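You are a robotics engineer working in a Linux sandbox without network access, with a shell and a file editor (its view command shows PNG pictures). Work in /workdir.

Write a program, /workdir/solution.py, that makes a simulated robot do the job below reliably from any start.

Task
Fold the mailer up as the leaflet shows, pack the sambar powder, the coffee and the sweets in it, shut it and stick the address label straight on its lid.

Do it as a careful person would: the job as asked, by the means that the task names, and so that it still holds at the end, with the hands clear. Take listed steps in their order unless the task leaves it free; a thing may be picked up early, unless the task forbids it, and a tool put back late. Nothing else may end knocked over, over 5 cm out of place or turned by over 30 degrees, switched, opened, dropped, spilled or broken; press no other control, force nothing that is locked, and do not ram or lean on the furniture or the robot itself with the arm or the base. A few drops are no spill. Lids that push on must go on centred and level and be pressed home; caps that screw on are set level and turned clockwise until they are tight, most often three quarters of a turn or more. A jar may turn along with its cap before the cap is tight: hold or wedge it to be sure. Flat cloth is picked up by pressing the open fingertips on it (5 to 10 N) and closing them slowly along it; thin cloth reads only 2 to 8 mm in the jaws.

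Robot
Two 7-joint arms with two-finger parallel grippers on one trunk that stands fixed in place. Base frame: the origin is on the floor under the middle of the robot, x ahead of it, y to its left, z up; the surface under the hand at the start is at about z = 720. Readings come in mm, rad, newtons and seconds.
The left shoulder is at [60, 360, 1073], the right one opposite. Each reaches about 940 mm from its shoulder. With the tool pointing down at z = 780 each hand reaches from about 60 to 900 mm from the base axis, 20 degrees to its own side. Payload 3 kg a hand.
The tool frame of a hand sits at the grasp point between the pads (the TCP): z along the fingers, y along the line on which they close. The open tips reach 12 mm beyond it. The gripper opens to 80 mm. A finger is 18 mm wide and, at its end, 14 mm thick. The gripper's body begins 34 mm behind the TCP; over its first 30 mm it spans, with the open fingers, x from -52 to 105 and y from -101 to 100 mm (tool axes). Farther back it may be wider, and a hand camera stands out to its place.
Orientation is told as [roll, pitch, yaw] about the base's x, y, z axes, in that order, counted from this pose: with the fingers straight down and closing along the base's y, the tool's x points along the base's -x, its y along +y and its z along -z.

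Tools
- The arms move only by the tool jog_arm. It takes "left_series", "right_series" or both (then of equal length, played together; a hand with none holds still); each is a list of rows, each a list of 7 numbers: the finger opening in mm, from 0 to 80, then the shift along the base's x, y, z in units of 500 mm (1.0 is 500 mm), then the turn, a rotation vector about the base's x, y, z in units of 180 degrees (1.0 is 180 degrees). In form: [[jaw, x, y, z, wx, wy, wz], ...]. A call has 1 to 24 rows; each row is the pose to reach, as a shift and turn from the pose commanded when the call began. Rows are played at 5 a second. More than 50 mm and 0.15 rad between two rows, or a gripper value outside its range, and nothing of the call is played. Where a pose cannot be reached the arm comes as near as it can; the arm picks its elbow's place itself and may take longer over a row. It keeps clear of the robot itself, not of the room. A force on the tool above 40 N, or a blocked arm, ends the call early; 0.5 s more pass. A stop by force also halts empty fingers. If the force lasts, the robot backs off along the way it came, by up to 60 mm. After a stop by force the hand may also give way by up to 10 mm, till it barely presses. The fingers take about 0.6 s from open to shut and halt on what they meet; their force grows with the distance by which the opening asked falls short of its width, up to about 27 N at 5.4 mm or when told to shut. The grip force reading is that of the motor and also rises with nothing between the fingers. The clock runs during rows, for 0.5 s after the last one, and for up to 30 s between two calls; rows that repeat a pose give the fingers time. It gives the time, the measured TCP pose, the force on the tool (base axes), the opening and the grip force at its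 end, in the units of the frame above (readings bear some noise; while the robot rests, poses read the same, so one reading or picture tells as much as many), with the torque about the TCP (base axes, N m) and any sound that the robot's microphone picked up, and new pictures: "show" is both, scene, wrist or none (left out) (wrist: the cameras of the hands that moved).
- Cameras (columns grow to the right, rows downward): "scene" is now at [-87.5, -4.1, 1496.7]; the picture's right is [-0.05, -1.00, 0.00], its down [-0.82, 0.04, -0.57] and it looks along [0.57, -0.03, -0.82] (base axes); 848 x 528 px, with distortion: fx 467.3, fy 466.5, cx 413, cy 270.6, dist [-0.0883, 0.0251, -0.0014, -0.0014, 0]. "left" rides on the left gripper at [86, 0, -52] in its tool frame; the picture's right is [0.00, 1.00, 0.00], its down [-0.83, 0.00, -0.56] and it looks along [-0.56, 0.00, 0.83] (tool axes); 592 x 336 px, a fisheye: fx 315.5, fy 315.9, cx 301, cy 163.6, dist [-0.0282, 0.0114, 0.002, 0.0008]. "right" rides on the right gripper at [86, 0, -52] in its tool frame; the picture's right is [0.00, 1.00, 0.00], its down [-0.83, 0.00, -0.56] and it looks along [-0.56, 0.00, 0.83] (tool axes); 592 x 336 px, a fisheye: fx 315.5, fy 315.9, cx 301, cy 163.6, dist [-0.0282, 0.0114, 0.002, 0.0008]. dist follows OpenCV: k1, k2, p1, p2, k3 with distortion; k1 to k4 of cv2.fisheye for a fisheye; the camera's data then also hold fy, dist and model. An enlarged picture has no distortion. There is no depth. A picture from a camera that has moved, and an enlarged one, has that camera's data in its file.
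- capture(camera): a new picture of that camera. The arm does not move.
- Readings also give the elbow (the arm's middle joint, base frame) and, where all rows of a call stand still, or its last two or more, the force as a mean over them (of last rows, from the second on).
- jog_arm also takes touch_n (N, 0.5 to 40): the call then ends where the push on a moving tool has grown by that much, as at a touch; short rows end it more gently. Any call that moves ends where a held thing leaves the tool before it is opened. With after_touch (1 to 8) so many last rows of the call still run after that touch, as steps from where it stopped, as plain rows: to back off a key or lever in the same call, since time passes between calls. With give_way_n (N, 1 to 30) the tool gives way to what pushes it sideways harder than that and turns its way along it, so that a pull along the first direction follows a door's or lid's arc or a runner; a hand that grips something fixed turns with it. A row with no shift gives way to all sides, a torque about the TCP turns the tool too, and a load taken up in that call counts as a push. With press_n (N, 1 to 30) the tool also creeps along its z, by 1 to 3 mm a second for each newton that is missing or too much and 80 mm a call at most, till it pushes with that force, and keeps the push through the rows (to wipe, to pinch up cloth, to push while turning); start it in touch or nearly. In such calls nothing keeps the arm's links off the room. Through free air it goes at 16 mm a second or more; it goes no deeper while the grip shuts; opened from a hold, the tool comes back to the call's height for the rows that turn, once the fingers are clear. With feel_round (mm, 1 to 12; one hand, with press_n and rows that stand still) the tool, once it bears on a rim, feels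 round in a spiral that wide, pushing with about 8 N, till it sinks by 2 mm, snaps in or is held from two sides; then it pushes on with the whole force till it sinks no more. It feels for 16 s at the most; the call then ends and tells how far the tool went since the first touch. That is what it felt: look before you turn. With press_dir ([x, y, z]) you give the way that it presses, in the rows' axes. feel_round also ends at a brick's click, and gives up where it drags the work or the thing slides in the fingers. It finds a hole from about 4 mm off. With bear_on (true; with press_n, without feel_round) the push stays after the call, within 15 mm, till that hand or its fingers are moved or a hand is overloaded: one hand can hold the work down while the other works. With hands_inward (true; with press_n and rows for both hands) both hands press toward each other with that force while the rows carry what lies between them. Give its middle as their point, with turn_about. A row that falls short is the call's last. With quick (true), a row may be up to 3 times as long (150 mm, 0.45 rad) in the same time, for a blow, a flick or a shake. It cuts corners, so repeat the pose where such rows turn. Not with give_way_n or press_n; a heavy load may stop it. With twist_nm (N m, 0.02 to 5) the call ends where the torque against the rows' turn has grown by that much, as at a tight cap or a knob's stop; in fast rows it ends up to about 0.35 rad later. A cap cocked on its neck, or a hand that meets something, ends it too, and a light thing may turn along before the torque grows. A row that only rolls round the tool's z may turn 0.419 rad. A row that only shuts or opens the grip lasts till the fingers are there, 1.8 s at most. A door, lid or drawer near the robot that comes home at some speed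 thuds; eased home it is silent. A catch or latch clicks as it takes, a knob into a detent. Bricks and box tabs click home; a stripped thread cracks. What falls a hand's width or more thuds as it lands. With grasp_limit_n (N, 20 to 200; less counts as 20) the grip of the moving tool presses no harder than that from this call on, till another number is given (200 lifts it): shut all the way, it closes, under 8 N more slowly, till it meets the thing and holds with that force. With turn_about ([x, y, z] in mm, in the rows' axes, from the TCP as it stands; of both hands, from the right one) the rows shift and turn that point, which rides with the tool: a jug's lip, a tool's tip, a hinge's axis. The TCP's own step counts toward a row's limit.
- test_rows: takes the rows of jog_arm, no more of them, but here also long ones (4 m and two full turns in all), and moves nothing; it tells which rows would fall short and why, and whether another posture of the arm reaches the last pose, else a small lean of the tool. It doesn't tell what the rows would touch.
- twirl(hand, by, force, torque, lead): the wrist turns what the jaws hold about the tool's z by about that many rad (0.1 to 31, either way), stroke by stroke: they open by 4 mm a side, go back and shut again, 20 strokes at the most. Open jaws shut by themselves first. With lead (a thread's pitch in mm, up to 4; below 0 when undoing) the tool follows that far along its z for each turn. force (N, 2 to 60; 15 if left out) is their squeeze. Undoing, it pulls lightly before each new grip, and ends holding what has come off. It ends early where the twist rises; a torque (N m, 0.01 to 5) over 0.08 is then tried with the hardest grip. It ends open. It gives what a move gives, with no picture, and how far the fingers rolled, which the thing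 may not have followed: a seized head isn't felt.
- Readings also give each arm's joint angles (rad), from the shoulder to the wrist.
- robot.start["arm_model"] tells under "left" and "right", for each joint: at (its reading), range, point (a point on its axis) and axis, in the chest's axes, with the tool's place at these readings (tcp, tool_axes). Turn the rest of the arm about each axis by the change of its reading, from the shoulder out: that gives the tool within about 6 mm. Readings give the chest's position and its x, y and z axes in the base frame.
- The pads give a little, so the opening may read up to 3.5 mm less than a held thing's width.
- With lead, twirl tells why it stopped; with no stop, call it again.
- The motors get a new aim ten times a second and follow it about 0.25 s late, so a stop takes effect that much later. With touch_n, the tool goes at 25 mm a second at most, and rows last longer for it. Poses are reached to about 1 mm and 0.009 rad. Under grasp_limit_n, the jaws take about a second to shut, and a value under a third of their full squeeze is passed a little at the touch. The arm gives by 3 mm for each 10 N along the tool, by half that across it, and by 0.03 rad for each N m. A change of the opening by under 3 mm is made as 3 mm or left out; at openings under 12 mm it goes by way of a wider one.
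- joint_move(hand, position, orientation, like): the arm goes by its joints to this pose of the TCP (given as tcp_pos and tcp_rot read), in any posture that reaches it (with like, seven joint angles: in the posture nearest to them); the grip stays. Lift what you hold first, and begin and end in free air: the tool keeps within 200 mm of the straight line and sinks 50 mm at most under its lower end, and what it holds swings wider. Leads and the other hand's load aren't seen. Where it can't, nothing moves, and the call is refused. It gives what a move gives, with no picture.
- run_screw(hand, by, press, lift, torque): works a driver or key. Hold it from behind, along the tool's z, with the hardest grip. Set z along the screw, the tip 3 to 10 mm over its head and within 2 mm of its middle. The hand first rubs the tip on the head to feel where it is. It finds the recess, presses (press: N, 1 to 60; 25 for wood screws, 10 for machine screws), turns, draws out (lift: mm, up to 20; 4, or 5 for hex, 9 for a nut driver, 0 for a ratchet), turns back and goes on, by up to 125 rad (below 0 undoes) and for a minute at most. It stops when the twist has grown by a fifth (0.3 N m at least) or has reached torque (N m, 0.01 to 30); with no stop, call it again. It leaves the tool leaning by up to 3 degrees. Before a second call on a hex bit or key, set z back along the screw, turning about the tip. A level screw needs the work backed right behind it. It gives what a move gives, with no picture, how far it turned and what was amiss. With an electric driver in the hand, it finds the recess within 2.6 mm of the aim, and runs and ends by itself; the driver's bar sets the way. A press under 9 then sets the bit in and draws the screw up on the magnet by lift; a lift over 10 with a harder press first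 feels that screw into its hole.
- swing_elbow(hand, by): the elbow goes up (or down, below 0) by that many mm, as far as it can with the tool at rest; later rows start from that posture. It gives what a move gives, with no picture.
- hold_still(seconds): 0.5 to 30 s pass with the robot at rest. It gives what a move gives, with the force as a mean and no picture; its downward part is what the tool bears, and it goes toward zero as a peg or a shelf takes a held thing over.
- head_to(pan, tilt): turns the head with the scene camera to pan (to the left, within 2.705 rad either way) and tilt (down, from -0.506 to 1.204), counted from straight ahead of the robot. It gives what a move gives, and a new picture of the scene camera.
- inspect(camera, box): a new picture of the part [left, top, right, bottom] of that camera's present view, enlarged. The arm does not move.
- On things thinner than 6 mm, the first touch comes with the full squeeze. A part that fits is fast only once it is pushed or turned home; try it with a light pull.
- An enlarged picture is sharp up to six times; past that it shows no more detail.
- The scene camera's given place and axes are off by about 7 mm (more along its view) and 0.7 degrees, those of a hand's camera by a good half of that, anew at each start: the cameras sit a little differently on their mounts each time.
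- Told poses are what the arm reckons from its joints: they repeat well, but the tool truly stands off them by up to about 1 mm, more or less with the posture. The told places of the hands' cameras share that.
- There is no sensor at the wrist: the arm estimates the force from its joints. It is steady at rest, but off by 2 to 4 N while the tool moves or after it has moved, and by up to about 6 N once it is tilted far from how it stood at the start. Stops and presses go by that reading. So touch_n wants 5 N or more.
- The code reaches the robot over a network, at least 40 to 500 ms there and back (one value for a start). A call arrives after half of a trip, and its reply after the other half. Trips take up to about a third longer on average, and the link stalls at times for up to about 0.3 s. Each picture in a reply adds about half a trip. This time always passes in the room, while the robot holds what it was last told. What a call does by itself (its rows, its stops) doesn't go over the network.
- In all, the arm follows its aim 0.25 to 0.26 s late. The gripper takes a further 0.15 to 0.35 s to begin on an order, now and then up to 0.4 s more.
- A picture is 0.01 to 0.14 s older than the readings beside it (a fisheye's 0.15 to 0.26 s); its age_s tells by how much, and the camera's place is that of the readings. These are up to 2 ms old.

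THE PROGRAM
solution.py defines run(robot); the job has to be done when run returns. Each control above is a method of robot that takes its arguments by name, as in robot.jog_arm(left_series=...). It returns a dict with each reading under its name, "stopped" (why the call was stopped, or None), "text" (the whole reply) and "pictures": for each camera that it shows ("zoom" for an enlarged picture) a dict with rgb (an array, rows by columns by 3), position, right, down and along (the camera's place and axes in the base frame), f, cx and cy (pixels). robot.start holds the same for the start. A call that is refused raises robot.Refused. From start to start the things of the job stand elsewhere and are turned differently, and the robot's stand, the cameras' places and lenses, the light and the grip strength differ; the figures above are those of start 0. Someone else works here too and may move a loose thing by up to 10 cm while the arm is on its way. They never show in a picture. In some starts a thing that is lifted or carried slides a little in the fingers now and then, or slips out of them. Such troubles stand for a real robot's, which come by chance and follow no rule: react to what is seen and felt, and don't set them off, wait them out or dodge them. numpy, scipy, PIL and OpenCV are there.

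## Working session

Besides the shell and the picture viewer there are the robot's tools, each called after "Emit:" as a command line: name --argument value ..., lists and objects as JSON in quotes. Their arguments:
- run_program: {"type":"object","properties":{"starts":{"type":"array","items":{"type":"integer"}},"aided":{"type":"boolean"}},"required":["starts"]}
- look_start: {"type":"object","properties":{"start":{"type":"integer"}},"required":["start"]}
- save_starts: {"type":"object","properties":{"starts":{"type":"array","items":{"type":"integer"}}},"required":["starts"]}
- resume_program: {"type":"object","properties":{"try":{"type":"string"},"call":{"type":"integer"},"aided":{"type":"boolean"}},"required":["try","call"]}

Start 0 reads:
t: 0.0
left_tcp_pos: [552.3, 226.4, 990.0]
left_tcp_rot: [0.0, 0.0, 0.0]
left_force: [0.0, 0.0, 0.0]
left_moment: [0.0, 0.0, 0.0]
left_finger_gap: 79.9
left_finger_force: 0.1
left_joint angles: [0.159, -0.009, 0.106, 2.304, 0.002, 0.846, 0.265]
left_elbow: [137.2, 339.0, 1389.9]
right_tcp_pos: [662.6, -217.9, 1017.2]
right_tcp_rot: [0.0, -0.002, 0.002]
right_force: [0.0, 0.0, 0.0]
right_moment: [0.0, 0.0, 0.0]
right_finger_gap: 79.9
right_finger_force: 0.0
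right_joint angles: [0.155, 0.262, 0.082, 1.868, -0.024, 1.012, 0.246]
right_elbow: [218.0, -328.0, 1357.1]
chest position: [0.1, 0.2, 1072.9]
chest axes: [[1.0, 0.0002, 0.0], [-0.0002, 1.0, 0.0], [0.0, 0.0, 1.0]]
head pan, tilt: [-0.052, 0.963]
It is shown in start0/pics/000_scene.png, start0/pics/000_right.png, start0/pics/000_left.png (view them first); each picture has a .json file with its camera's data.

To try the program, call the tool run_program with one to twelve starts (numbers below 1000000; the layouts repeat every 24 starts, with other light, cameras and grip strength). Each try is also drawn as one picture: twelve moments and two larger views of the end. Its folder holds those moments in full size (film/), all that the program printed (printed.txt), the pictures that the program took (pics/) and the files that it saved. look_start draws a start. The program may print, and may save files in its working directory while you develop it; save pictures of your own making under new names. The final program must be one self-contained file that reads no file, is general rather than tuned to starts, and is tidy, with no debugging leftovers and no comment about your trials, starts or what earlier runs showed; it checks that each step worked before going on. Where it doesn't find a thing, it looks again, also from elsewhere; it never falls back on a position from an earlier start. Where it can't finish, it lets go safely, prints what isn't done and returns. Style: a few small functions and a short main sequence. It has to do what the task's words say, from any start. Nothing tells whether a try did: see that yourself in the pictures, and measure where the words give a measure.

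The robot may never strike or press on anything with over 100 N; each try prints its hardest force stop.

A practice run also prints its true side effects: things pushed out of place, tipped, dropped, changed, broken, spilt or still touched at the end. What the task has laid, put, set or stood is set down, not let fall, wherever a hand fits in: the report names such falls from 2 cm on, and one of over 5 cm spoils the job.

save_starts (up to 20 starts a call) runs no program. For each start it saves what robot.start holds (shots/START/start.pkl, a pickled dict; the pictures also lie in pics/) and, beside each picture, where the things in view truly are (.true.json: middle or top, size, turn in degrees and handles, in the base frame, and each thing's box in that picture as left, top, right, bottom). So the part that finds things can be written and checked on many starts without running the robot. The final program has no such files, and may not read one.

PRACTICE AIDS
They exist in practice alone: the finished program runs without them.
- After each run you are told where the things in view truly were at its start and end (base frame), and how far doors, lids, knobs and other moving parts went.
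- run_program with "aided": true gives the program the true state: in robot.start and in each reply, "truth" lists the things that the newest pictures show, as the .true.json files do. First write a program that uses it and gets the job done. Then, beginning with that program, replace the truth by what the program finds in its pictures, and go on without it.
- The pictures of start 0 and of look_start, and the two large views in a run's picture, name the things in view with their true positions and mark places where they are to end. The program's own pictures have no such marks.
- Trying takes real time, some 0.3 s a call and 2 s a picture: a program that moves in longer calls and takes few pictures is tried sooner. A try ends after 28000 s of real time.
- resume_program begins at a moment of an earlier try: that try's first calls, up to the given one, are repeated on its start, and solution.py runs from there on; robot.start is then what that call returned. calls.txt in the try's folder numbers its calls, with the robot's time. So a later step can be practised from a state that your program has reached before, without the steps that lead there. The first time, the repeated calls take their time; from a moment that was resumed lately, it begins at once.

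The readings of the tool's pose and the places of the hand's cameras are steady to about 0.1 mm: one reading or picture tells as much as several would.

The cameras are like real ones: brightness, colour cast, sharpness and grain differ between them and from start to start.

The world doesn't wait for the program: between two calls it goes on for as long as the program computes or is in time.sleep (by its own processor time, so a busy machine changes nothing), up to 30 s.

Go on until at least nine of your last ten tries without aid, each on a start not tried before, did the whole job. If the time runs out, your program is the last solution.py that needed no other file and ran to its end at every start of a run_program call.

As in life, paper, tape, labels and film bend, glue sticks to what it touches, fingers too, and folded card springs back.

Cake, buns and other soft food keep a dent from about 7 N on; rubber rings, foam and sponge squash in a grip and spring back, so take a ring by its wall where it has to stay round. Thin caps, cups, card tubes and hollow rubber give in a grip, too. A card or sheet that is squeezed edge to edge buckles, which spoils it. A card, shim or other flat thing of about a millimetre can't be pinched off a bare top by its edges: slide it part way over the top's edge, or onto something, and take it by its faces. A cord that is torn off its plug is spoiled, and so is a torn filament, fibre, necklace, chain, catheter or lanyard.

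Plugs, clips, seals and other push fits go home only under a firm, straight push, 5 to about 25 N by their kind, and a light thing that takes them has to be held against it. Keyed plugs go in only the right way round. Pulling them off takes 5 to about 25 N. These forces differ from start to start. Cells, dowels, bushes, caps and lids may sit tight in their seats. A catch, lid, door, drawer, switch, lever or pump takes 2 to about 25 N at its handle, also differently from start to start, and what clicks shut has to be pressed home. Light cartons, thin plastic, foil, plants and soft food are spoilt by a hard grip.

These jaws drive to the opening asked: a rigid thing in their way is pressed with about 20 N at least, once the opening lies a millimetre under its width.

```bash
cd /workdir; ls -laR . | head -50; cat start0/pics/*.json; nproc; free -g; python3 -V
```

```text
.:
total 16
drwxr-xr-x  4 agent agent 4096 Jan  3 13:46 .
drwxr-xr-x 22 root  root  4096 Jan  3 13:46 ..
drwxr-xr-x  2 agent agent 4096 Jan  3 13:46 pics
drwxr-xr-x  3 agent agent 4096 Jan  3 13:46 start0

./pics:
total 8
drwxr-xr-x 2 agent agent 4096 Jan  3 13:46 .
drwxr-xr-x 4 agent agent 4096 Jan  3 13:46 ..

./start0:
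total 12
drwxr-xr-x 3 agent agent 4096 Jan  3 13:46 .
drwxr-xr-x 4 agent agent 4096 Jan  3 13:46 ..
drwxr-xr-x 2 agent agent 4096 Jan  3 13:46 pics

./start0/pics:
total 1184
drwxr-xr-x 2 agent agent   4096 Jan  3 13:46 .
drwxr-xr-x 3 agent agent   4096 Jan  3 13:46 ..
-rw-r--r-- 1 agent agent    267 Jan  1  1970 000_left.json
-rw-r--r-- 1 agent agent 281446 Jan  1  1970 000_left.png
-rw-r--r-- 1 agent agent    267 Jan  1  1970 000_right.json
-rw-r--r-- 1 agent agent 269004 Jan  1  1970 000_right.png
-rw-r--r-- 1 agent agent    274 Jan  1  1970 000_scene.json
-rw-r--r-- 1 agent agent 635795 Jan  1  1970 000_scene.png
{"position": [466.0, 226.3, 1042.4], "right": [-0.0017, 1.0, 0.0009], "down": [0.8272, 0.001, 0.5619], "along": [0.5619, 0.0016, -0.8272], "f": 315.5, "cx": 301.0, "cy": 163.6, "fy": 315.9, "dist": [-0.0282, 0.0114, 0.002, 0.0008], "model": "fisheye", "age_s": 0.176}{"position": [577.2, -218.4, 1069.0], "right": [-0.0026, 1.0, 0.001], "down": [0.8261, 0.0016, 0.5636], "along": [0.5636, 0.0023, -0.8261], "f": 315.5, "cx": 301.0, "cy": 163.6, "fy": 315.9, "dist": [-0.0282, 0.0114, 0.002, 0.0008], "model": "fisheye", "age_s": 0.19}{"position": [-87.5, -4.1, 1496.7], "right": [-0.0529, -0.9986, 0.0], "down": [-0.82, 0.0435, -0.5707], "along": [0.5699, -0.0302, -0.8212], "f": 467.3, "cx": 413.0, "cy": 270.6, "fy": 466.5, "dist": [-0.0883, 0.0251, -0.0014, -0.0014, 0], "model": "radial", "age_s": 0.035}2
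               total        used        free      shared  buff/cache   available
Mem:               3           0           3           0           0           3
Swap:              0           0           0
Python 3.13.15
```

View /workdir/start0/pics/000_scene.png

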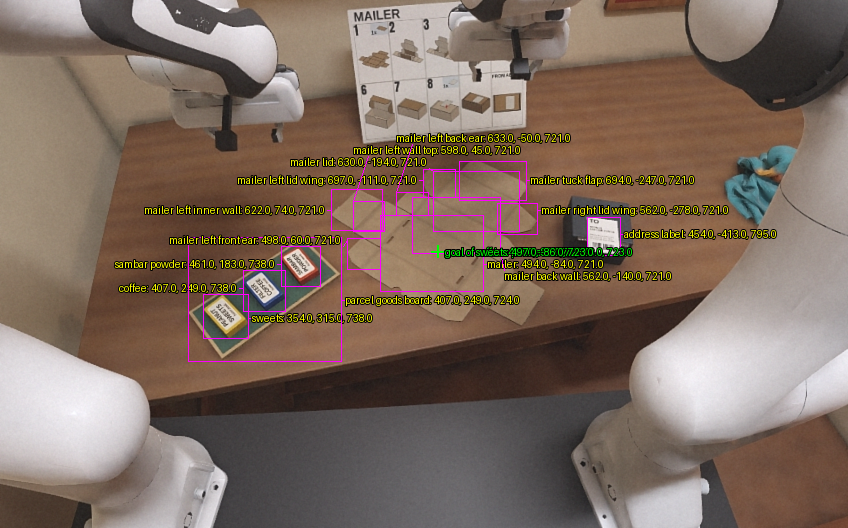

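View /workdir/start0/pics/000_left.png

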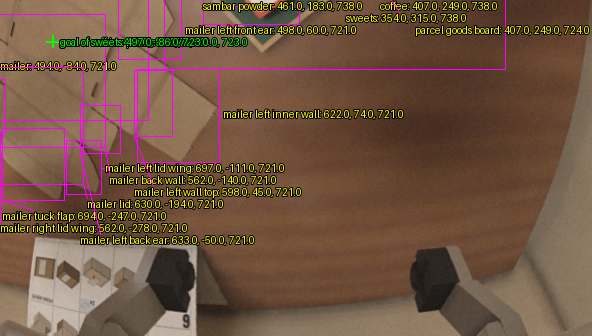

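View /workdir/start0/pics/000_right.png

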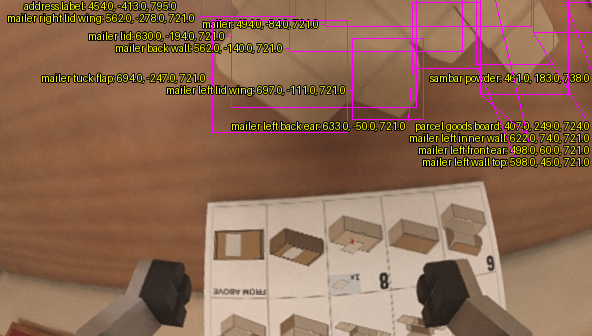

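Emit:
save_starts --starts '[0,1,2,3,4,5,6,7,8,9,10,11]'

```text
shots/0: start.pkl, pics/000_scene.true.json, pics/000_right.true.json, pics/000_left.true.json
shots/1: start.pkl, pics/000_scene.true.json, pics/000_right.true.json, pics/000_left.true.json
shots/2: start.pkl, pics/000_scene.true.json, pics/000_right.true.json, pics/000_left.true.json
shots/3: start.pkl, pics/000_scene.true.json, pics/000_right.true.json, pics/000_left.true.json
shots/4: start.pkl, pics/000_scene.true.json, pics/000_right.true.json, pics/000_left.true.json
shots/5: start.pkl, pics/000_scene.true.json, pics/000_right.true.json, pics/000_left.true.json
shots/6: start.pkl, pics/000_scene.true.json, pics/000_right.true.json, pics/000_left.true.json
shots/7: start.pkl, pics/000_scene.true.json, pics/000_right.true.json, pics/000_left.true.json
shots/8: start.pkl, pics/000_scene.true.json, pics/000_right.true.json, pics/000_left.true.json
shots/9: start.pkl, pics/000_scene.true.json, pics/000_right.true.json, pics/000_left.true.json
shots/10: start.pkl, pics/000_scene.true.json, pics/000_right.true.json, pics/000_left.true.json
shots/11: start.pkl, pics/000_scene.true.json, pics/000_right.true.json, pics/000_left.true.json
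```

```bash
cd /workdir; ls -R shots/0; cat shots/0/pics/000_scene.true.json; python3 -c "
import pickle
d=pickle.load(open('shots/0/start.pkl','rb'))
for k,v in d.items():
    if k=='pictures':
        for c,p in v.items(): print(c,{kk:(vv.shape if hasattr(vv,'shape') else vv) for kk,vv in p.items()})
    else: print(k,repr(v))
"
```

```text
shots/0:
pics
start.pkl

shots/0/pics:
000_left.json
000_left.png
000_left.true.json
000_right.json
000_right.png
000_right.true.json
000_scene.json
000_scene.png
000_scene.true.json
{"time_s": 0.0, "things": [{"name": "mailer", "centre": [494.0, -84.0, 721.0], "size": [186.0, 108.0, 3.0], "yaw": -129.0, "tilt": 0, "foot_top_z": [720.0, 723.0], "box": [380, 215, 483, 291]}, {"name": "sambar powder", "centre": [461.0, 183.0, 738.0], "size": [76.0, 44.0, 18.0], "yaw": 35.0, "tilt": 0, "foot_top_z": [729.0, 747.0], "box": [281, 246, 320, 286]}, {"name": "mailer inside", "top": [497.0, -86.0, 723.0], "size": [142.0, 81.0], "yaw": -129.0}, {"name": "coffee", "centre": [407.0, 249.0, 738.0], "size": [76.0, 44.0, 18.0], "yaw": 39.0, "tilt": 0, "foot_top_z": [729.0, 747.0], "box": [243, 270, 285, 311]}, {"name": "sweets", "centre": [354.0, 315.0, 738.0], "size": [76.0, 44.0, 18.0], "yaw": 43.0, "tilt": 0, "foot_top_z": [729.0, 747.0], "box": [203, 294, 248, 338]}, {"name": "address label", "centre": [454.0, -413.0, 795.0], "size": [60.0, 85.0, 0.0], "yaw": -104.0, "tilt": 0, "foot_top_z": [794.0, 796.0], "box": [587, 217, 620, 255]}, {"name": "mailer lid", "centre": [630.0, -194.0, 721.0], "moves": "turns", "axis": [-0.63, -0.78, 0.0], "pivot": [589.0, -161.0, 721.0], "now": -0.0, "shut_open": [90.0, 0.0], "box": [433, 171, 519, 231]}, {"name": "mailer tuck flap", "centre": [694.0, -247.0, 721.0], "handles": [[712.0, -262.0, 721.0]], "moves":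 "turns", "axis": [-0.63, -0.78, 0.0], "pivot": [670.0, -227.0, 721.0], "now": -0.0, "shut_open": [90.0, 0.0], "box": [459, 161, 526, 200]}, {"name": "parcel goods board", "centre": [407.0, 249.0, 724.0], "size": [130.0, 270.0, 9.0], "yaw": 39.0, "tilt": 0, "foot_top_z": [720.0, 729.0], "box": [188, 237, 341, 361]}, {"name": "mailer left lid wing", "centre": [697.0, -111.0, 721.0], "handles": [[722.0, -97.0, 721.0]], "moves": "turns", "axis": [0.78, -0.63, 0.0], "pivot": [680.0, -130.0, 721.0], "now": 0.0, "shut_open": [90.0, 0.0], "box": [423, 169, 455, 197]}, {"name": "mailer left inner wall", "centre": [622.0, 74.0, 721.0], "handles": [[639.0, 94.0, 721.0]], "moves": "turns", "axis": [0.78, -0.63, 0.0], "pivot": [601.0, 47.0, 721.0], "now": 0.0, "shut_open": [90.0, 0.0], "box": [331, 189, 382, 230]}, {"name": "mailer right lid wing", "centre": [562.0, -278.0, 721.0], "handles": [[552.0, -304.0, 721.0]], "moves": "turns", "axis": [-0.78, 0.63, 0.0], "pivot": [577.0, -257.0, 721.0], "now": 0.0, "shut_open": [90.0, 0.0], "box": [497, 203, 537, 234]}, {"name": "mailer left front ear", "centre": [498.0, 60.0, 721.0], "handles": [[512.0, 71.0, 721.0]], "moves": "turns", "axis": [0.78, -0.63, 0.0], "pivot": [481.0, 42.0, 721.0], "now": -0.0, "shut_open": [90.0, 0.0], "box": [347, 238, 380, 269]}, {"name": "mailer back wall", "centre": [562.0, -140.0, 721.0], "moves": "turns", "axis": [-0.63, -0.78, 0.0], "pivot": [536.0, -118.0, 721.0], "now": -0.0, "shut_open": [90.0, 0.0], "box": [412, 197, 500, 253]}, {"name": "mailer left wall top", "centre": [598.0, 45.0, 721.0], "moves": "turns", "axis": [0.78, -0.63, 0.0], "pivot": [596.0, 42.0, 721.0], "now": 0.0, "shut_open": [90.0, 0.0], "box": [353, 201, 384, 231]}, {"name": "mailer left back ear", "centre": [633.0, -50.0, 721.0],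 "handles": [[642.0, -34.0, 721.0]], "moves": "turns", "axis": [0.78, -0.63, 0.0], "pivot": [620.0, -70.0, 721.0], "now": 0.0, "shut_open": [90.0, 0.0], "box": [396, 192, 428, 215]}]}stopped None
text 't: 0.0\nleft_tcp_pos: [552.3, 226.4, 990.0]\nleft_tcp_rot: [0.0, 0.0, 0.0]\nleft_force: [0.0, 0.0, 0.0]\nleft_moment: [0.0, 0.0, 0.0]\nleft_finger_gap: 79.9\nleft_finger_force: 0.1\nleft_joint angles: [0.159, -0.009, 0.106, 2.304, 0.002, 0.846, 0.265]\nleft_elbow: [137.2, 339.0, 1389.9]\nright_tcp_pos: [662.6, -217.9, 1017.2]\nright_tcp_rot: [0.0, -0.002, 0.002]\nright_force: [0.0, 0.0, 0.0]\nright_moment: [0.0, 0.0, 0.0]\nright_finger_gap: 79.9\nright_finger_force: 0.0\nright_joint angles: [0.155, 0.262, 0.082, 1.868, -0.024, 1.012, 0.246]\nright_elbow: [218.0, -328.0, 1357.1]\nchest position: [0.1, 0.2, 1072.9]\nchest axes: [[1.0, 0.0002, 0.0], [-0.0002, 1.0, 0.0], [0.0, 0.0, 1.0]]\nhead pan, tilt: [-0.052, 0.963]'
t 0.0
left_tcp_pos [552.3, 226.4, 990.0]
left_tcp_rot [0.0, 0.0, 0.0]
left_force [0.0, 0.0, 0.0]
left_moment [0.0, 0.0, 0.0]
left_finger_gap 79.9
left_finger_force 0.1
left_joint angles [0.159, -0.009, 0.106, 2.304, 0.002, 0.846, 0.265]
left_elbow [137.2, 339.0, 1389.9]
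right_tcp_pos [662.6, -217.9, 1017.2]
right_tcp_rot [0.0, -0.002, 0.002]
right_force [0.0, 0.0, 0.0]
right_moment [0.0, 0.0, 0.0]
right_finger_gap 79.9
right_finger_force 0.0
right_joint angles [0.155, 0.262, 0.082, 1.868, -0.024, 1.012, 0.246]
right_elbow [218.0, -328.0, 1357.1]
chest position [0.1, 0.2, 1072.9]
chest axes [[1.0, 0.0002, 0.0], [-0.0002, 1.0, 0.0], [0.0, 0.0, 1.0]]
head pan, tilt [-0.052, 0.963]
scene {'position': (3,), 'right': (3,), 'down': (3,), 'along': (3,), 'f': 467.3, 'cx': 413.0, 'cy': 270.6, 'fy': 466.5, 'dist': (5,), 'model': 'radial', 'age_s': 0.035, 'rgb': (528, 848, 3)}
right {'position': (3,), 'right': (3,), 'down': (3,), 'along': (3,), 'f': 315.5, 'cx': 301.0, 'cy': 163.6, 'fy': 315.9, 'dist': (4,), 'model': 'fisheye', 'age_s': 0.19, 'rgb': (336, 592, 3)}
left {'position': (3,), 'right': (3,), 'down': (3,), 'along': (3,), 'f': 315.5, 'cx': 301.0, 'cy': 163.6, 'fy': 315.9, 'dist': (4,), 'model': 'fisheye', 'age_s': 0.176, 'rgb': (336, 592, 3)}
arm_model {'left': {'at': [0.159, -0.00855, 0.10612, 2.30349, 0.00105, 0.84683, 0.26494], 'range': [[-2.86234, 2.86234], [-1.72788, 1.72788], [-2.86234, 2.86234], [0.10472, 3.03687], [-2.86234, 2.86234], [-0.57596, 3.12414], [-3.64774, 2.07694]], 'point': [[60.0, 360.0, 0.0], [60.0, 360.0, 0.0], [57.3, 360.4, 316.0], [137.0, 338.8, 316.7], [467.3, 249.3, 124.1], [467.3, 249.3, 124.1], [552.2, 226.3, 17.0]], 'axis': [[0.0, 0.0, -1.0], [0.1584, 0.9874, 0.0], [0.0084, -0.0014, -1.0], [0.2621, 0.965, 0.0009], [-0.723, 0.1957, 0.6626], [0.2614, 0.9652, 0.0001], [0.0002, -0.0001, 1.0]], 'slides': [False, False, False, False, False, False, False], 'tcp': [552.2, 226.3, -83.0], 'tool_axes': [[-1.0, -0.0005, 0.0002], [-0.0005, 1.0, 0.0001], [-0.0002, 0.0001, -1.0]]}, 'right': {'at': [0.15586, 0.26162, 0.08151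, 1.86663, -0.02461, 1.01264, 0.24592], 'range': [[-2.86234, 2.86234], [-1.72788, 1.72788], [-2.86234, 2.86234], [0.10472, 3.03687], [-2.86234, 2.86234], [-0.57596, 3.12414], [-3.64774, 2.07694]], 'point': [[60.0, -360.0, 0.0], [60.0, -360.0, 0.0], [140.7, -347.3, 305.3], [218.2, -328.4, 284.0], [577.0, -239.7, 151.2], [577.0, -239.7, 151.2], [662.5, -218.1, 44.3]], 'axis': [[0.0, 0.0, 1.0], [-0.1552, 0.9879, 0.0], [0.2555, 0.0401, 0.966], [-0.2324, 0.9724, 0.0211], [0.8232, 0.2082, -0.5282], [-0.245, 0.9695, 0.0002], [0.0015, 0.0006, -1.0]], 'slides': [False, False, False, False, False, False, False], 'tcp': [662.6, -218.0, -55.7], 'tool_axes': [[-1.0, -0.0017, -0.0015], [-0.0017, 1.0, 0.0006], [0.0015, 0.0006, -1.0]]}}
```

View /workdir/shots/0/pics/000_scene.png

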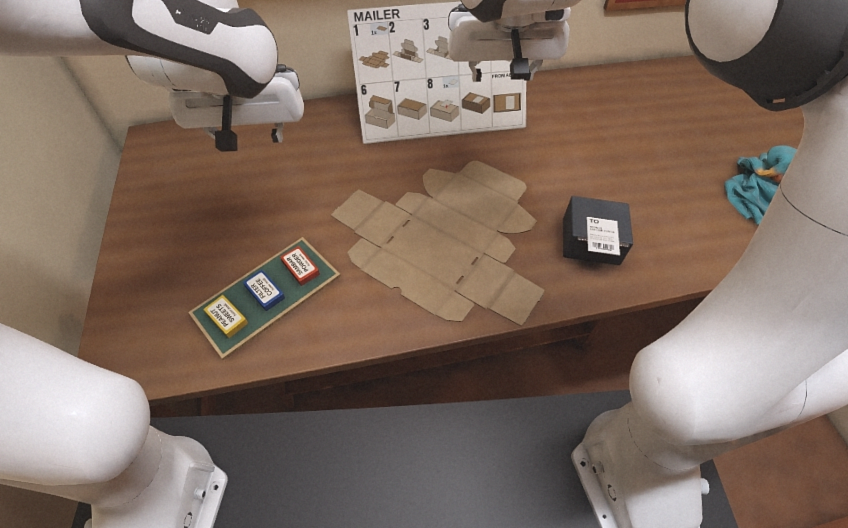

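```bash
cd /workdir; mkdir -p v; python3 -c "
from PIL import Image
for k in range(2):
    m=Image.new('RGB',(848*2,528*3))
    for i in range(6):
        m.paste(Image.open(f'shots/{k*6+i}/pics/000_scene.png'),((i%2)*848,(i//2)*528))
    m.save(f'v/m{k}.png')
import json
for i in range(12):
    t=json.load(open(f'shots/{i}/pics/000_scene.true.json'))['things']
    print(i)
    for x in t:
        if 'size' in x: print('   ',x['name'],x.get('centre',x.get('top')),x['size'],x['yaw'])
"
```

```text
0
    mailer [494.0, -84.0, 721.0] [186.0, 108.0, 3.0] -129.0
    sambar powder [461.0, 183.0, 738.0] [76.0, 44.0, 18.0] 35.0
    mailer inside [497.0, -86.0, 723.0] [142.0, 81.0] -129.0
    coffee [407.0, 249.0, 738.0] [76.0, 44.0, 18.0] 39.0
    sweets [354.0, 315.0, 738.0] [76.0, 44.0, 18.0] 43.0
    address label [454.0, -413.0, 795.0] [60.0, 85.0, 0.0] -104.0
    parcel goods board [407.0, 249.0, 724.0] [130.0, 270.0, 9.0] 39.0
1
    mailer [436.0, -112.0, 721.0] [186.0, 108.0, 3.0] -79.0
    sambar powder [531.0, 346.0, 738.0] [76.0, 44.0, 18.0] -160.0
    mailer inside [440.0, -112.0, 723.0] [142.0, 81.0] -79.0
    coffee [566.0, 268.0, 738.0] [76.0, 44.0, 18.0] -156.0
    sweets [601.0, 191.0, 738.0] [76.0, 44.0, 18.0] -152.0
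    address label [531.0, -443.0, 795.0] [60.0, 85.0, 0.0] -75.0
    label feeder [571.0, -433.0, 757.0] [120.0, 118.0, 75.0] -75.0
    parcel goods board [566.0, 268.0, 724.0] [130.0, 270.0, 9.0] -156.0
2
    mailer [481.0, 63.0, 721.0] [186.0, 108.0, 3.0] -83.0
    sambar powder [364.0, 361.0, 738.0] [76.0, 44.0, 18.0] 4.0
    mailer inside [485.0, 63.0, 723.0] [142.0, 81.0] -83.0
    coffee [353.0, 446.0, 738.0] [76.0, 44.0, 18.0] 8.0
    sweets [342.0, 530.0, 738.0] [76.0, 44.0, 18.0] 12.0
    address label [490.0, -301.0, 795.0] [60.0, 85.0, 0.0] -78.0
    parcel goods board [353.0, 446.0, 724.0] [130.0, 270.0, 9.0] 8.0
3
    mailer [375.0, 193.0, 721.0] [186.0, 108.0, 3.0] -90.0
    sambar powder [432.0, 492.0, 738.0] [76.0, 44.0, 18.0] -36.0
    mailer inside [379.0, 193.0, 723.0] [142.0, 81.0] -90.0
    coffee [478.0, 563.0, 738.0] [76.0, 44.0, 18.0] -32.0
    sweets [524.0, 635.0, 738.0] [76.0, 44.0, 18.0] -28.0
    address label [338.0, -176.0, 795.0] [60.0, 85.0, 0.0] -120.0
4
    mailer [425.0, -131.0, 721.0] [186.0, 108.0, 3.0] -53.0
    sambar powder [581.0, 218.0, 738.0] [76.0, 44.0, 18.0] 33.0
    mailer inside [428.0, -129.0, 723.0] [142.0, 81.0] -53.0
    coffee [529.0, 286.0, 738.0] [76.0, 44.0, 18.0] 37.0
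    sweets [478.0, 353.0, 738.0] [76.0, 44.0, 18.0] 41.0
    address label [429.0, -438.0, 795.0] [60.0, 85.0, 0.0] -84.0
    parcel goods board [529.0, 286.0, 724.0] [130.0, 270.0, 9.0] 37.0
    label feeder [470.0, -434.0, 757.0] [120.0, 118.0, 75.0] -84.0
5
    mailer [489.0, -22.0, 721.0] [186.0, 108.0, 3.0] -83.0
    sambar powder [494.0, 397.0, 738.0] [76.0, 44.0, 18.0] -135.0
    mailer inside [493.0, -22.0, 723.0] [142.0, 81.0] -83.0
    coffee [558.0, 342.0, 738.0] [76.0, 44.0, 18.0] -131.0
    sweets [623.0, 287.0, 738.0] [76.0, 44.0, 18.0] -127.0
    address label [505.0, -467.0, 795.0] [60.0, 85.0, 0.0] -46.0
    parcel goods board [558.0, 342.0, 724.0] [130.0, 270.0, 9.0] -131.0
6
    mailer [501.0, 95.0, 721.0] [186.0, 108.0, 3.0] -117.0
    sambar powder [498.0, 450.0, 738.0] [76.0, 44.0, 18.0] -65.0
    mailer inside [504.0, 93.0, 723.0] [142.0, 81.0] -117.0
    coffee [573.0, 491.0, 738.0] [76.0, 44.0, 18.0] -61.0
    sweets [647.0, 532.0, 738.0] [76.0, 44.0, 18.0] -57.0
    address label [356.0, -292.0, 795.0] [60.0, 85.0, 0.0] -71.0
    parcel goods board [573.0, 491.0, 724.0] [130.0, 270.0, 9.0] -61.0
7
    mailer [389.0, -28.0, 721.0] [186.0, 108.0, 3.0] -115.0
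    sambar powder [473.0, 413.0, 738.0] [76.0, 44.0, 18.0] 124.0
    mailer inside [393.0, -29.0, 723.0] [142.0, 81.0] -115.0
    coffee [406.0, 361.0, 738.0] [76.0, 44.0, 18.0] 128.0
    sweets [339.0, 309.0, 738.0] [76.0, 44.0, 18.0] 132.0
    address label [337.0, -394.0, 795.0] [60.0, 85.0, 0.0] -111.0
    parcel goods board [406.0, 361.0, 724.0] [130.0, 270.0, 9.0] 128.0
    mailer leaflet [889.0, -75.0, 853.0] [420.0, 193.0, 265.0] -85.0
8
    mailer [456.0, 125.0, 721.0] [186.0, 108.0, 3.0] -134.0
    sambar powder [611.0, 497.0, 738.0] [76.0, 44.0, 18.0] 73.0
    mailer inside [459.0, 122.0, 723.0] [142.0, 81.0] -134.0
    coffee [528.0, 516.0, 738.0] [76.0, 44.0, 18.0] 77.0
    sweets [445.0, 535.0, 738.0] [76.0, 44.0, 18.0] 81.0
    address label [441.0, -204.0, 795.0] [60.0, 85.0, 0.0] -112.0
    label feeder [479.0, -219.0, 757.0] [120.0, 118.0, 75.0] -112.0
9
    mailer [430.0, 29.0, 721.0] [186.0, 108.0, 3.0] -124.0
    sambar powder [374.0, 379.0, 738.0] [76.0, 44.0, 18.0] -27.0
    mailer inside [433.0, 27.0, 723.0] [142.0, 81.0] -124.0
    coffee [407.0, 458.0, 738.0] [76.0, 44.0, 18.0] -23.0
    sweets [439.0, 536.0, 738.0] [76.0, 44.0, 18.0] -19.0
    address label [410.0, -296.0, 795.0] [60.0, 85.0, 0.0] -67.0
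    parcel goods board [407.0, 458.0, 724.0] [130.0, 270.0, 9.0] -23.0
    mailer leaflet [913.0, 6.0, 853.0] [420.0, 193.0, 265.0] -84.0
10
    mailer [479.0, 59.0, 721.0] [186.0, 108.0, 3.0] -159.0
    sambar powder [450.0, 468.0, 738.0] [76.0, 44.0, 18.0] -163.0
    mailer inside [481.0, 55.0, 723.0] [142.0, 81.0] -159.0
    coffee [480.0, 389.0, 738.0] [76.0, 44.0, 18.0] -159.0
    sweets [511.0, 309.0, 738.0] [76.0, 44.0, 18.0] -155.0
    address label [507.0, -375.0, 795.0] [60.0, 85.0, 0.0] -99.0
    parcel goods board [480.0, 389.0, 724.0] [130.0, 270.0, 9.0] -159.0
11
    mailer [465.0, 82.0, 721.0] [186.0, 108.0, 3.0] -70.0
    sambar powder [569.0, 499.0, 738.0] [76.0, 44.0, 18.0] 116.0
    mailer inside [468.0, 83.0, 723.0] [142.0, 81.0] -70.0
    coffee [496.0, 456.0, 738.0] [76.0, 44.0, 18.0] 120.0
    sweets [422.0, 414.0, 738.0] [76.0, 44.0, 18.0] 124.0
    address label [451.0, -233.0, 795.0] [60.0, 85.0, 0.0] -107.0
    parcel goods board [496.0, 456.0, 724.0] [130.0, 270.0, 9.0] 120.0
```

View /workdir/v/m0.png

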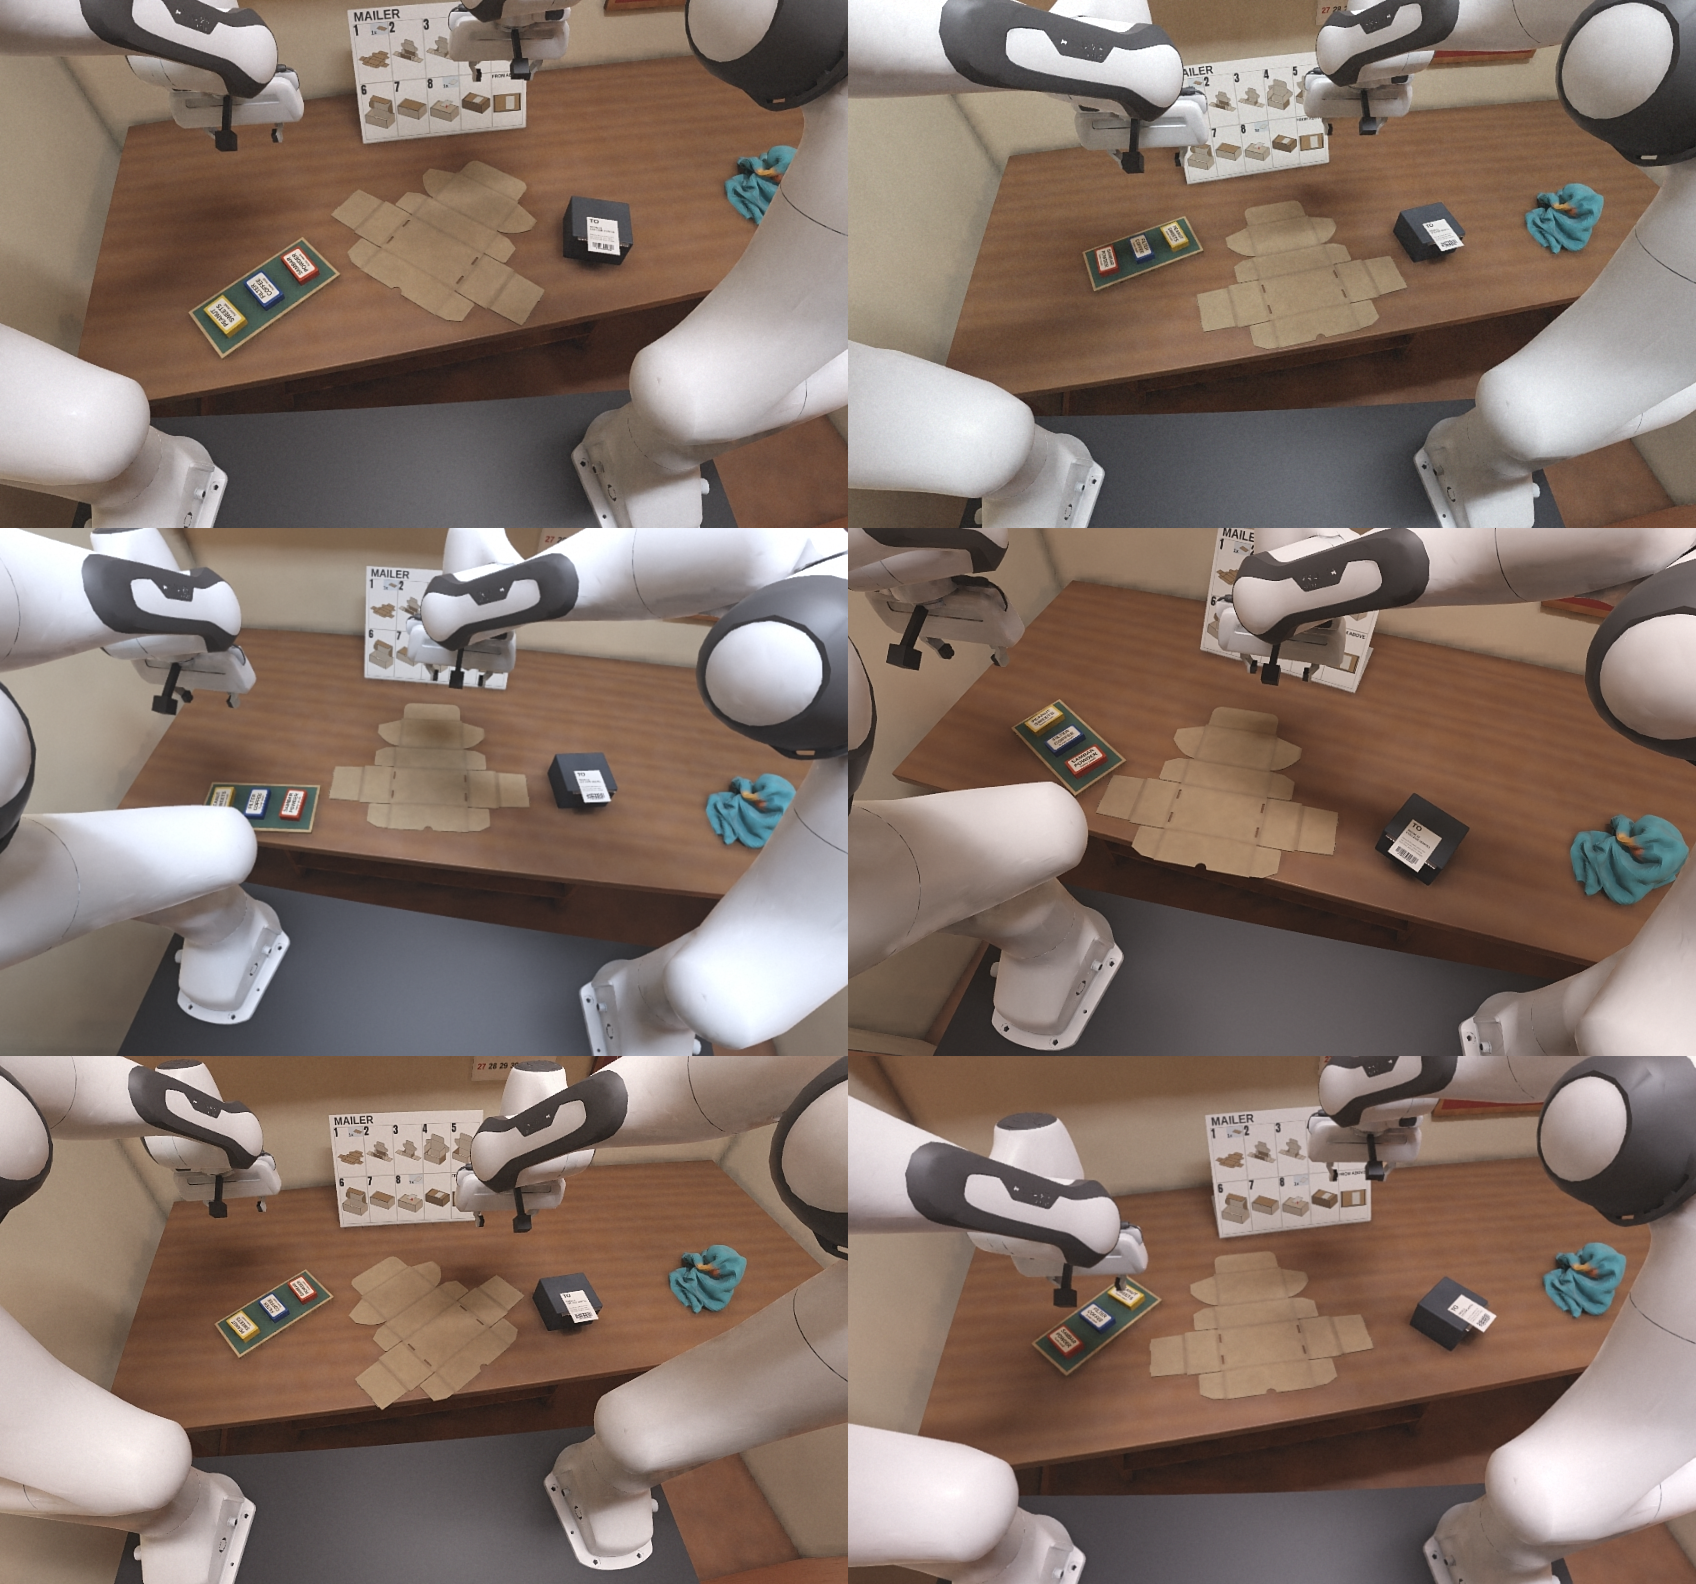

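View /workdir/v/m1.png

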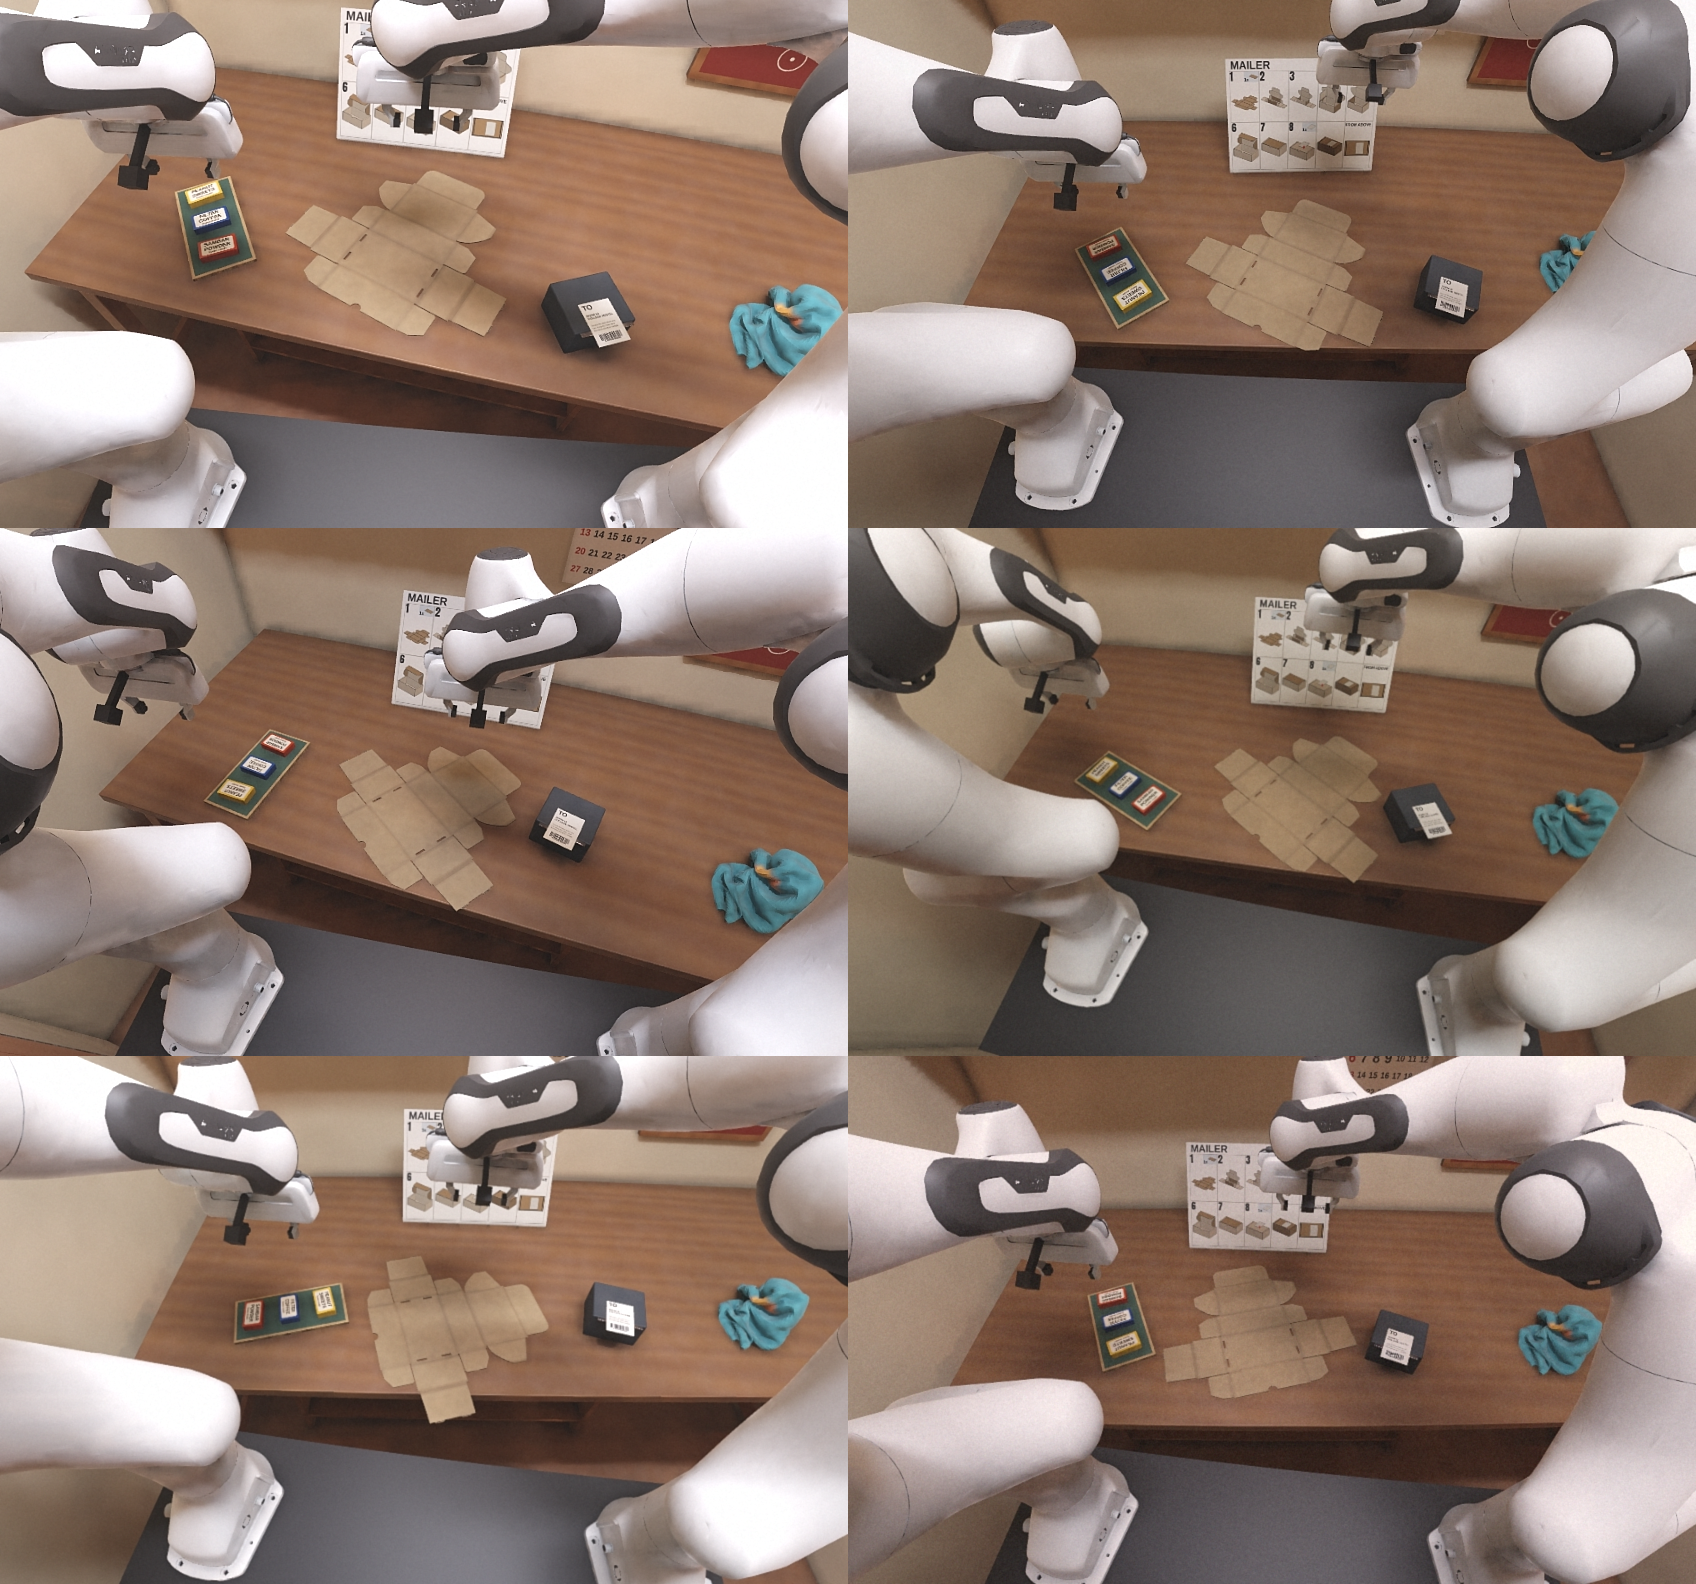

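```bash
cd /workdir; cat > solution.py <<'EOF'
import numpy as np, json
def run(robot):
    n=8
    L=[[80,0,(i+1)/n*250/500,0,0,0,0] for i in range(n)]
    R=[[80,-(i+1)/n*100/500,-(i+1)/n*300/500,0,0,0,0] for i in range(n)]
    r=robot.jog_arm(left_series=L,right_series=R,show="scene")
    print(r['text'])
    print(json.dumps(r.get('truth')))
    for box in ([340,0,540,150],[345,5,440,75],[435,5,530,75],[350,70,445,145],[435,65,530,140],[320,150,560,330],[550,185,650,275],[180,230,350,365]):
        r=robot.inspect(camera="scene",box=box)
        print(r['text'], {k:(v.shape if hasattr(v,'shape') else v) for k,v in r['pictures']['zoom'].items()})
EOF
```

```text
(no output)
```

Emit:
run_program --starts '[0]' --aided true

```text
start 0: the program ran to its end; ended at 6 s after 9 calls; force stops 0; side effects: none; picture: runs/002_start0/film.png
truly, at the start (base frame, mm): mailer middle [494.0, -84.0, 721.0], turned -129.0 degrees; sambar powder middle [461.0, 183.0, 738.0], turned 35.0 degrees; mailer inside top [497.0, -86.0, 723.0], turned -129.0 degrees; coffee middle [407.0, 249.0, 738.0], turned 39.0 degrees; sweets middle [354.0, 315.0, 738.0], turned 43.0 degrees; address label middle [454.0, -413.0, 795.0], turned -104.0 degrees; mailer lid middle [630.0, -194.0, 721.0], turned to -0.0 degrees (shut 90.0, open 0.0); mailer tuck flap middle [694.0, -247.0, 721.0], turned to -0.0 degrees (shut 90.0, open 0.0); parcel goods board middle [407.0, 249.0, 724.0], turned 39.0 degrees; mailer left lid wing middle [697.0, -111.0, 721.0], turned to 0.0 degrees (shut 90.0, open 0.0); mailer left inner wall middle [622.0, 74.0, 721.0], turned to 0.0 degrees (shut 90.0, open 0.0); mailer right lid wing middle [562.0, -278.0, 721.0], turned to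 0.0 degrees (shut 90.0, open 0.0); mailer left front ear middle [498.0, 60.0, 721.0], turned to -0.0 degrees (shut 90.0, open 0.0); mailer back wall middle [562.0, -140.0, 721.0], turned to -0.0 degrees (shut 90.0, open 0.0); mailer left wall top middle [598.0, 45.0, 721.0], turned to 0.0 degrees (shut 90.0, open 0.0); mailer left back ear middle [633.0, -50.0, 721.0], turned to 0.0 degrees (shut 90.0, open 0.0)
truly, at the end (base frame, mm): mailer middle [494.0, -84.0, 721.0], turned -129.0 degrees; sambar powder middle [461.0, 183.0, 738.0], turned 35.0 degrees; mailer inside top [497.0, -86.0, 723.0], turned -129.0 degrees; coffee middle [407.0, 249.0, 738.0], turned 39.0 degrees; sweets middle [354.0, 315.0, 738.0], turned 43.0 degrees; address label middle [454.0, -413.0, 795.0], turned -104.0 degrees; label feeder middle [494.0, -423.0, 757.0], turned -104.0 degrees; parcel goods board middle [407.0, 249.0, 724.0], turned 39.0 degrees; mailer right lid wing middle [562.0, -278.0, 721.0], turned to 0.0 degrees (shut 90.0, open 0.0); mailer right back ear middle [489.0, -227.0, 721.0], turned to 0.0 degrees (shut 90.0, open 0.0); mailer tuck flap middle [694.0, -247.0, 721.0], turned to -0.0 degrees (shut 90.0, open 0.0); mailer lid middle [630.0, -194.0, 721.0], turned to -0.0 degrees (shut 90.0, open 0.0)
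truly, parts that move: mailer lid turns from 90 (shut) to 0 (open) degrees: -0 at the start, -0 to -0 on the way, -0 at the end; mailer tuck flap turns from 90 (shut) to 0 (open) degrees: -0 at the start, -0 to -0 on the way, -0 at the end; mailer left lid wing turns from 90 (shut) to 0 (open) degrees: 0 at the start, 0 to 0 on the way, 0 at the end; mailer left inner wall turns from 90 (shut) to 0 (open) degrees: 0 at the start, 0 to 0 on the way, 0 at the end; mailer right lid wing turns from 90 (shut) to 0 (open) degrees: 0 at the start, 0 to 0 on the way, 0 at the end; mailer left front ear turns from 90 (shut) to 0 (open) degrees: -0 at the start, -0 to -0 on the way, -0 at the end; mailer back wall turns from 90 (shut) to 0 (open) degrees: -0 at the start, -0 to -0 on the way, -0 at the end; mailer left wall top turns from 90 (shut) to 0 (open) degrees: 0 at the start, 0 to 0 on the way, 0 at the end
[720.0, 795.0]}, {"name": "parcel goods board", "centre": [407.0, 249.0, 724.0], "size": [130.0, 270.0, 9.0], "yaw": 39.0, "tilt": 0, "foot_top_z": [720.0, 729.0]}, {"name": "mailer right lid wing", "centre": [562.0, -278.0, 721.0], "handles": [[552.0, -304.0, 721.0]], "moves": "turns", "axis": [-0.78, 0.63, 0.0], "pivot": [577.0, -257.0, 721.0], "now": 0.0, "shut_open": [90.0, 0.0]}, {"name": "mailer right back ear", "centre": [489.0, -227.0, 721.0], "handles": [[475.0, -238.0, 721.0]], "moves": "turns", "axis": [-0.78, 0.63, 0.0], "pivot": [506.0, -210.0, 721.0], "now": 0.0, "shut_open": [90.0, 0.0]}, {"name": "mailer tuck flap", "centre": [694.0, -247.0, 721.0], "handles": [[712.0, -262.0, 721.0]], "moves": "turns", "axis": [-0.63, -0.78, 0.0], "pivot": [670.0, -227.0, 721.0], "now": -0.0, "shut_open": [90.0, 0.0]}, {"name": "mailer lid", "centre": [630.0, -194.0,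 721.0], "moves": "turns", "axis": [-0.63, -0.78, 0.0], "pivot": [589.0, -161.0, 721.0], "now": -0.0, "shut_open": [90.0, 0.0]}]
3.32 times; it has an f, cx and cy of its own {'position': (3,), 'right': (3,), 'down': (3,), 'along': (3,), 'f': 1552.2, 'cx': 329.7, 'cy': 930.1, 'age_s': 0.018, 'rgb': (527, 848, 3)}
7.06 times; it has an f, cx and cy of its own {'position': (3,), 'right': (3,), 'down': (3,), 'along': (3,), 'f': 3300.5, 'cx': 571.1, 'cy': 1929.1, 'age_s': 0.048, 'rgb': (527, 848, 3)}
6.96 times; it has an f, cx and cy of its own {'position': (3,), 'right': (3,), 'down': (3,), 'along': (3,), 'f': 3253.1, 'cx': -75.7, 'cy': 1909.6, 'age_s': 0.046, 'rgb': (527, 848, 3)}
6.79 times; it has an f, cx and cy of its own {'position': (3,), 'right': (3,), 'down': (3,), 'along': (3,), 'f': 3173.3, 'cx': 530.1, 'cy': 1385.2, 'age_s': 0.034, 'rgb': (527, 848, 3)}
6.70 times; it has an f, cx and cy of its own {'position': (3,), 'right': (3,), 'down': (3,), 'along': (3,), 'f': 3129.3, 'cx': -51.3, 'cy': 1407.9, 'age_s': 0.031, 'rgb': (527, 848, 3)}
2.88 times; it has an f, cx and cy of its own {'position': (3,), 'right': (3,), 'down': (3,), 'along': (3,), 'f': 1347.4, 'cx': 343.8, 'cy': 352.9, 'age_s': 0.029, 'rgb': (527, 848, 3)}
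5.69 times; it has an f, cx and cy of its own {'position': (3,), 'right': (3,), 'down': (3,), 'along': (3,), 'f': 2660.4, 'cx': -662.4, 'cy': 499.9, 'age_s': 0.05, 'rgb': (527, 848, 3)}
3.81 times; it has an f, cx and cy of its own {'position': (3,), 'right': (3,), 'down': (3,), 'along': (3,), 'f': 1778.9, 'cx': 997.7, 'cy': 157.2, 'age_s': 0.037, 'rgb': (527, 848, 3)}
```

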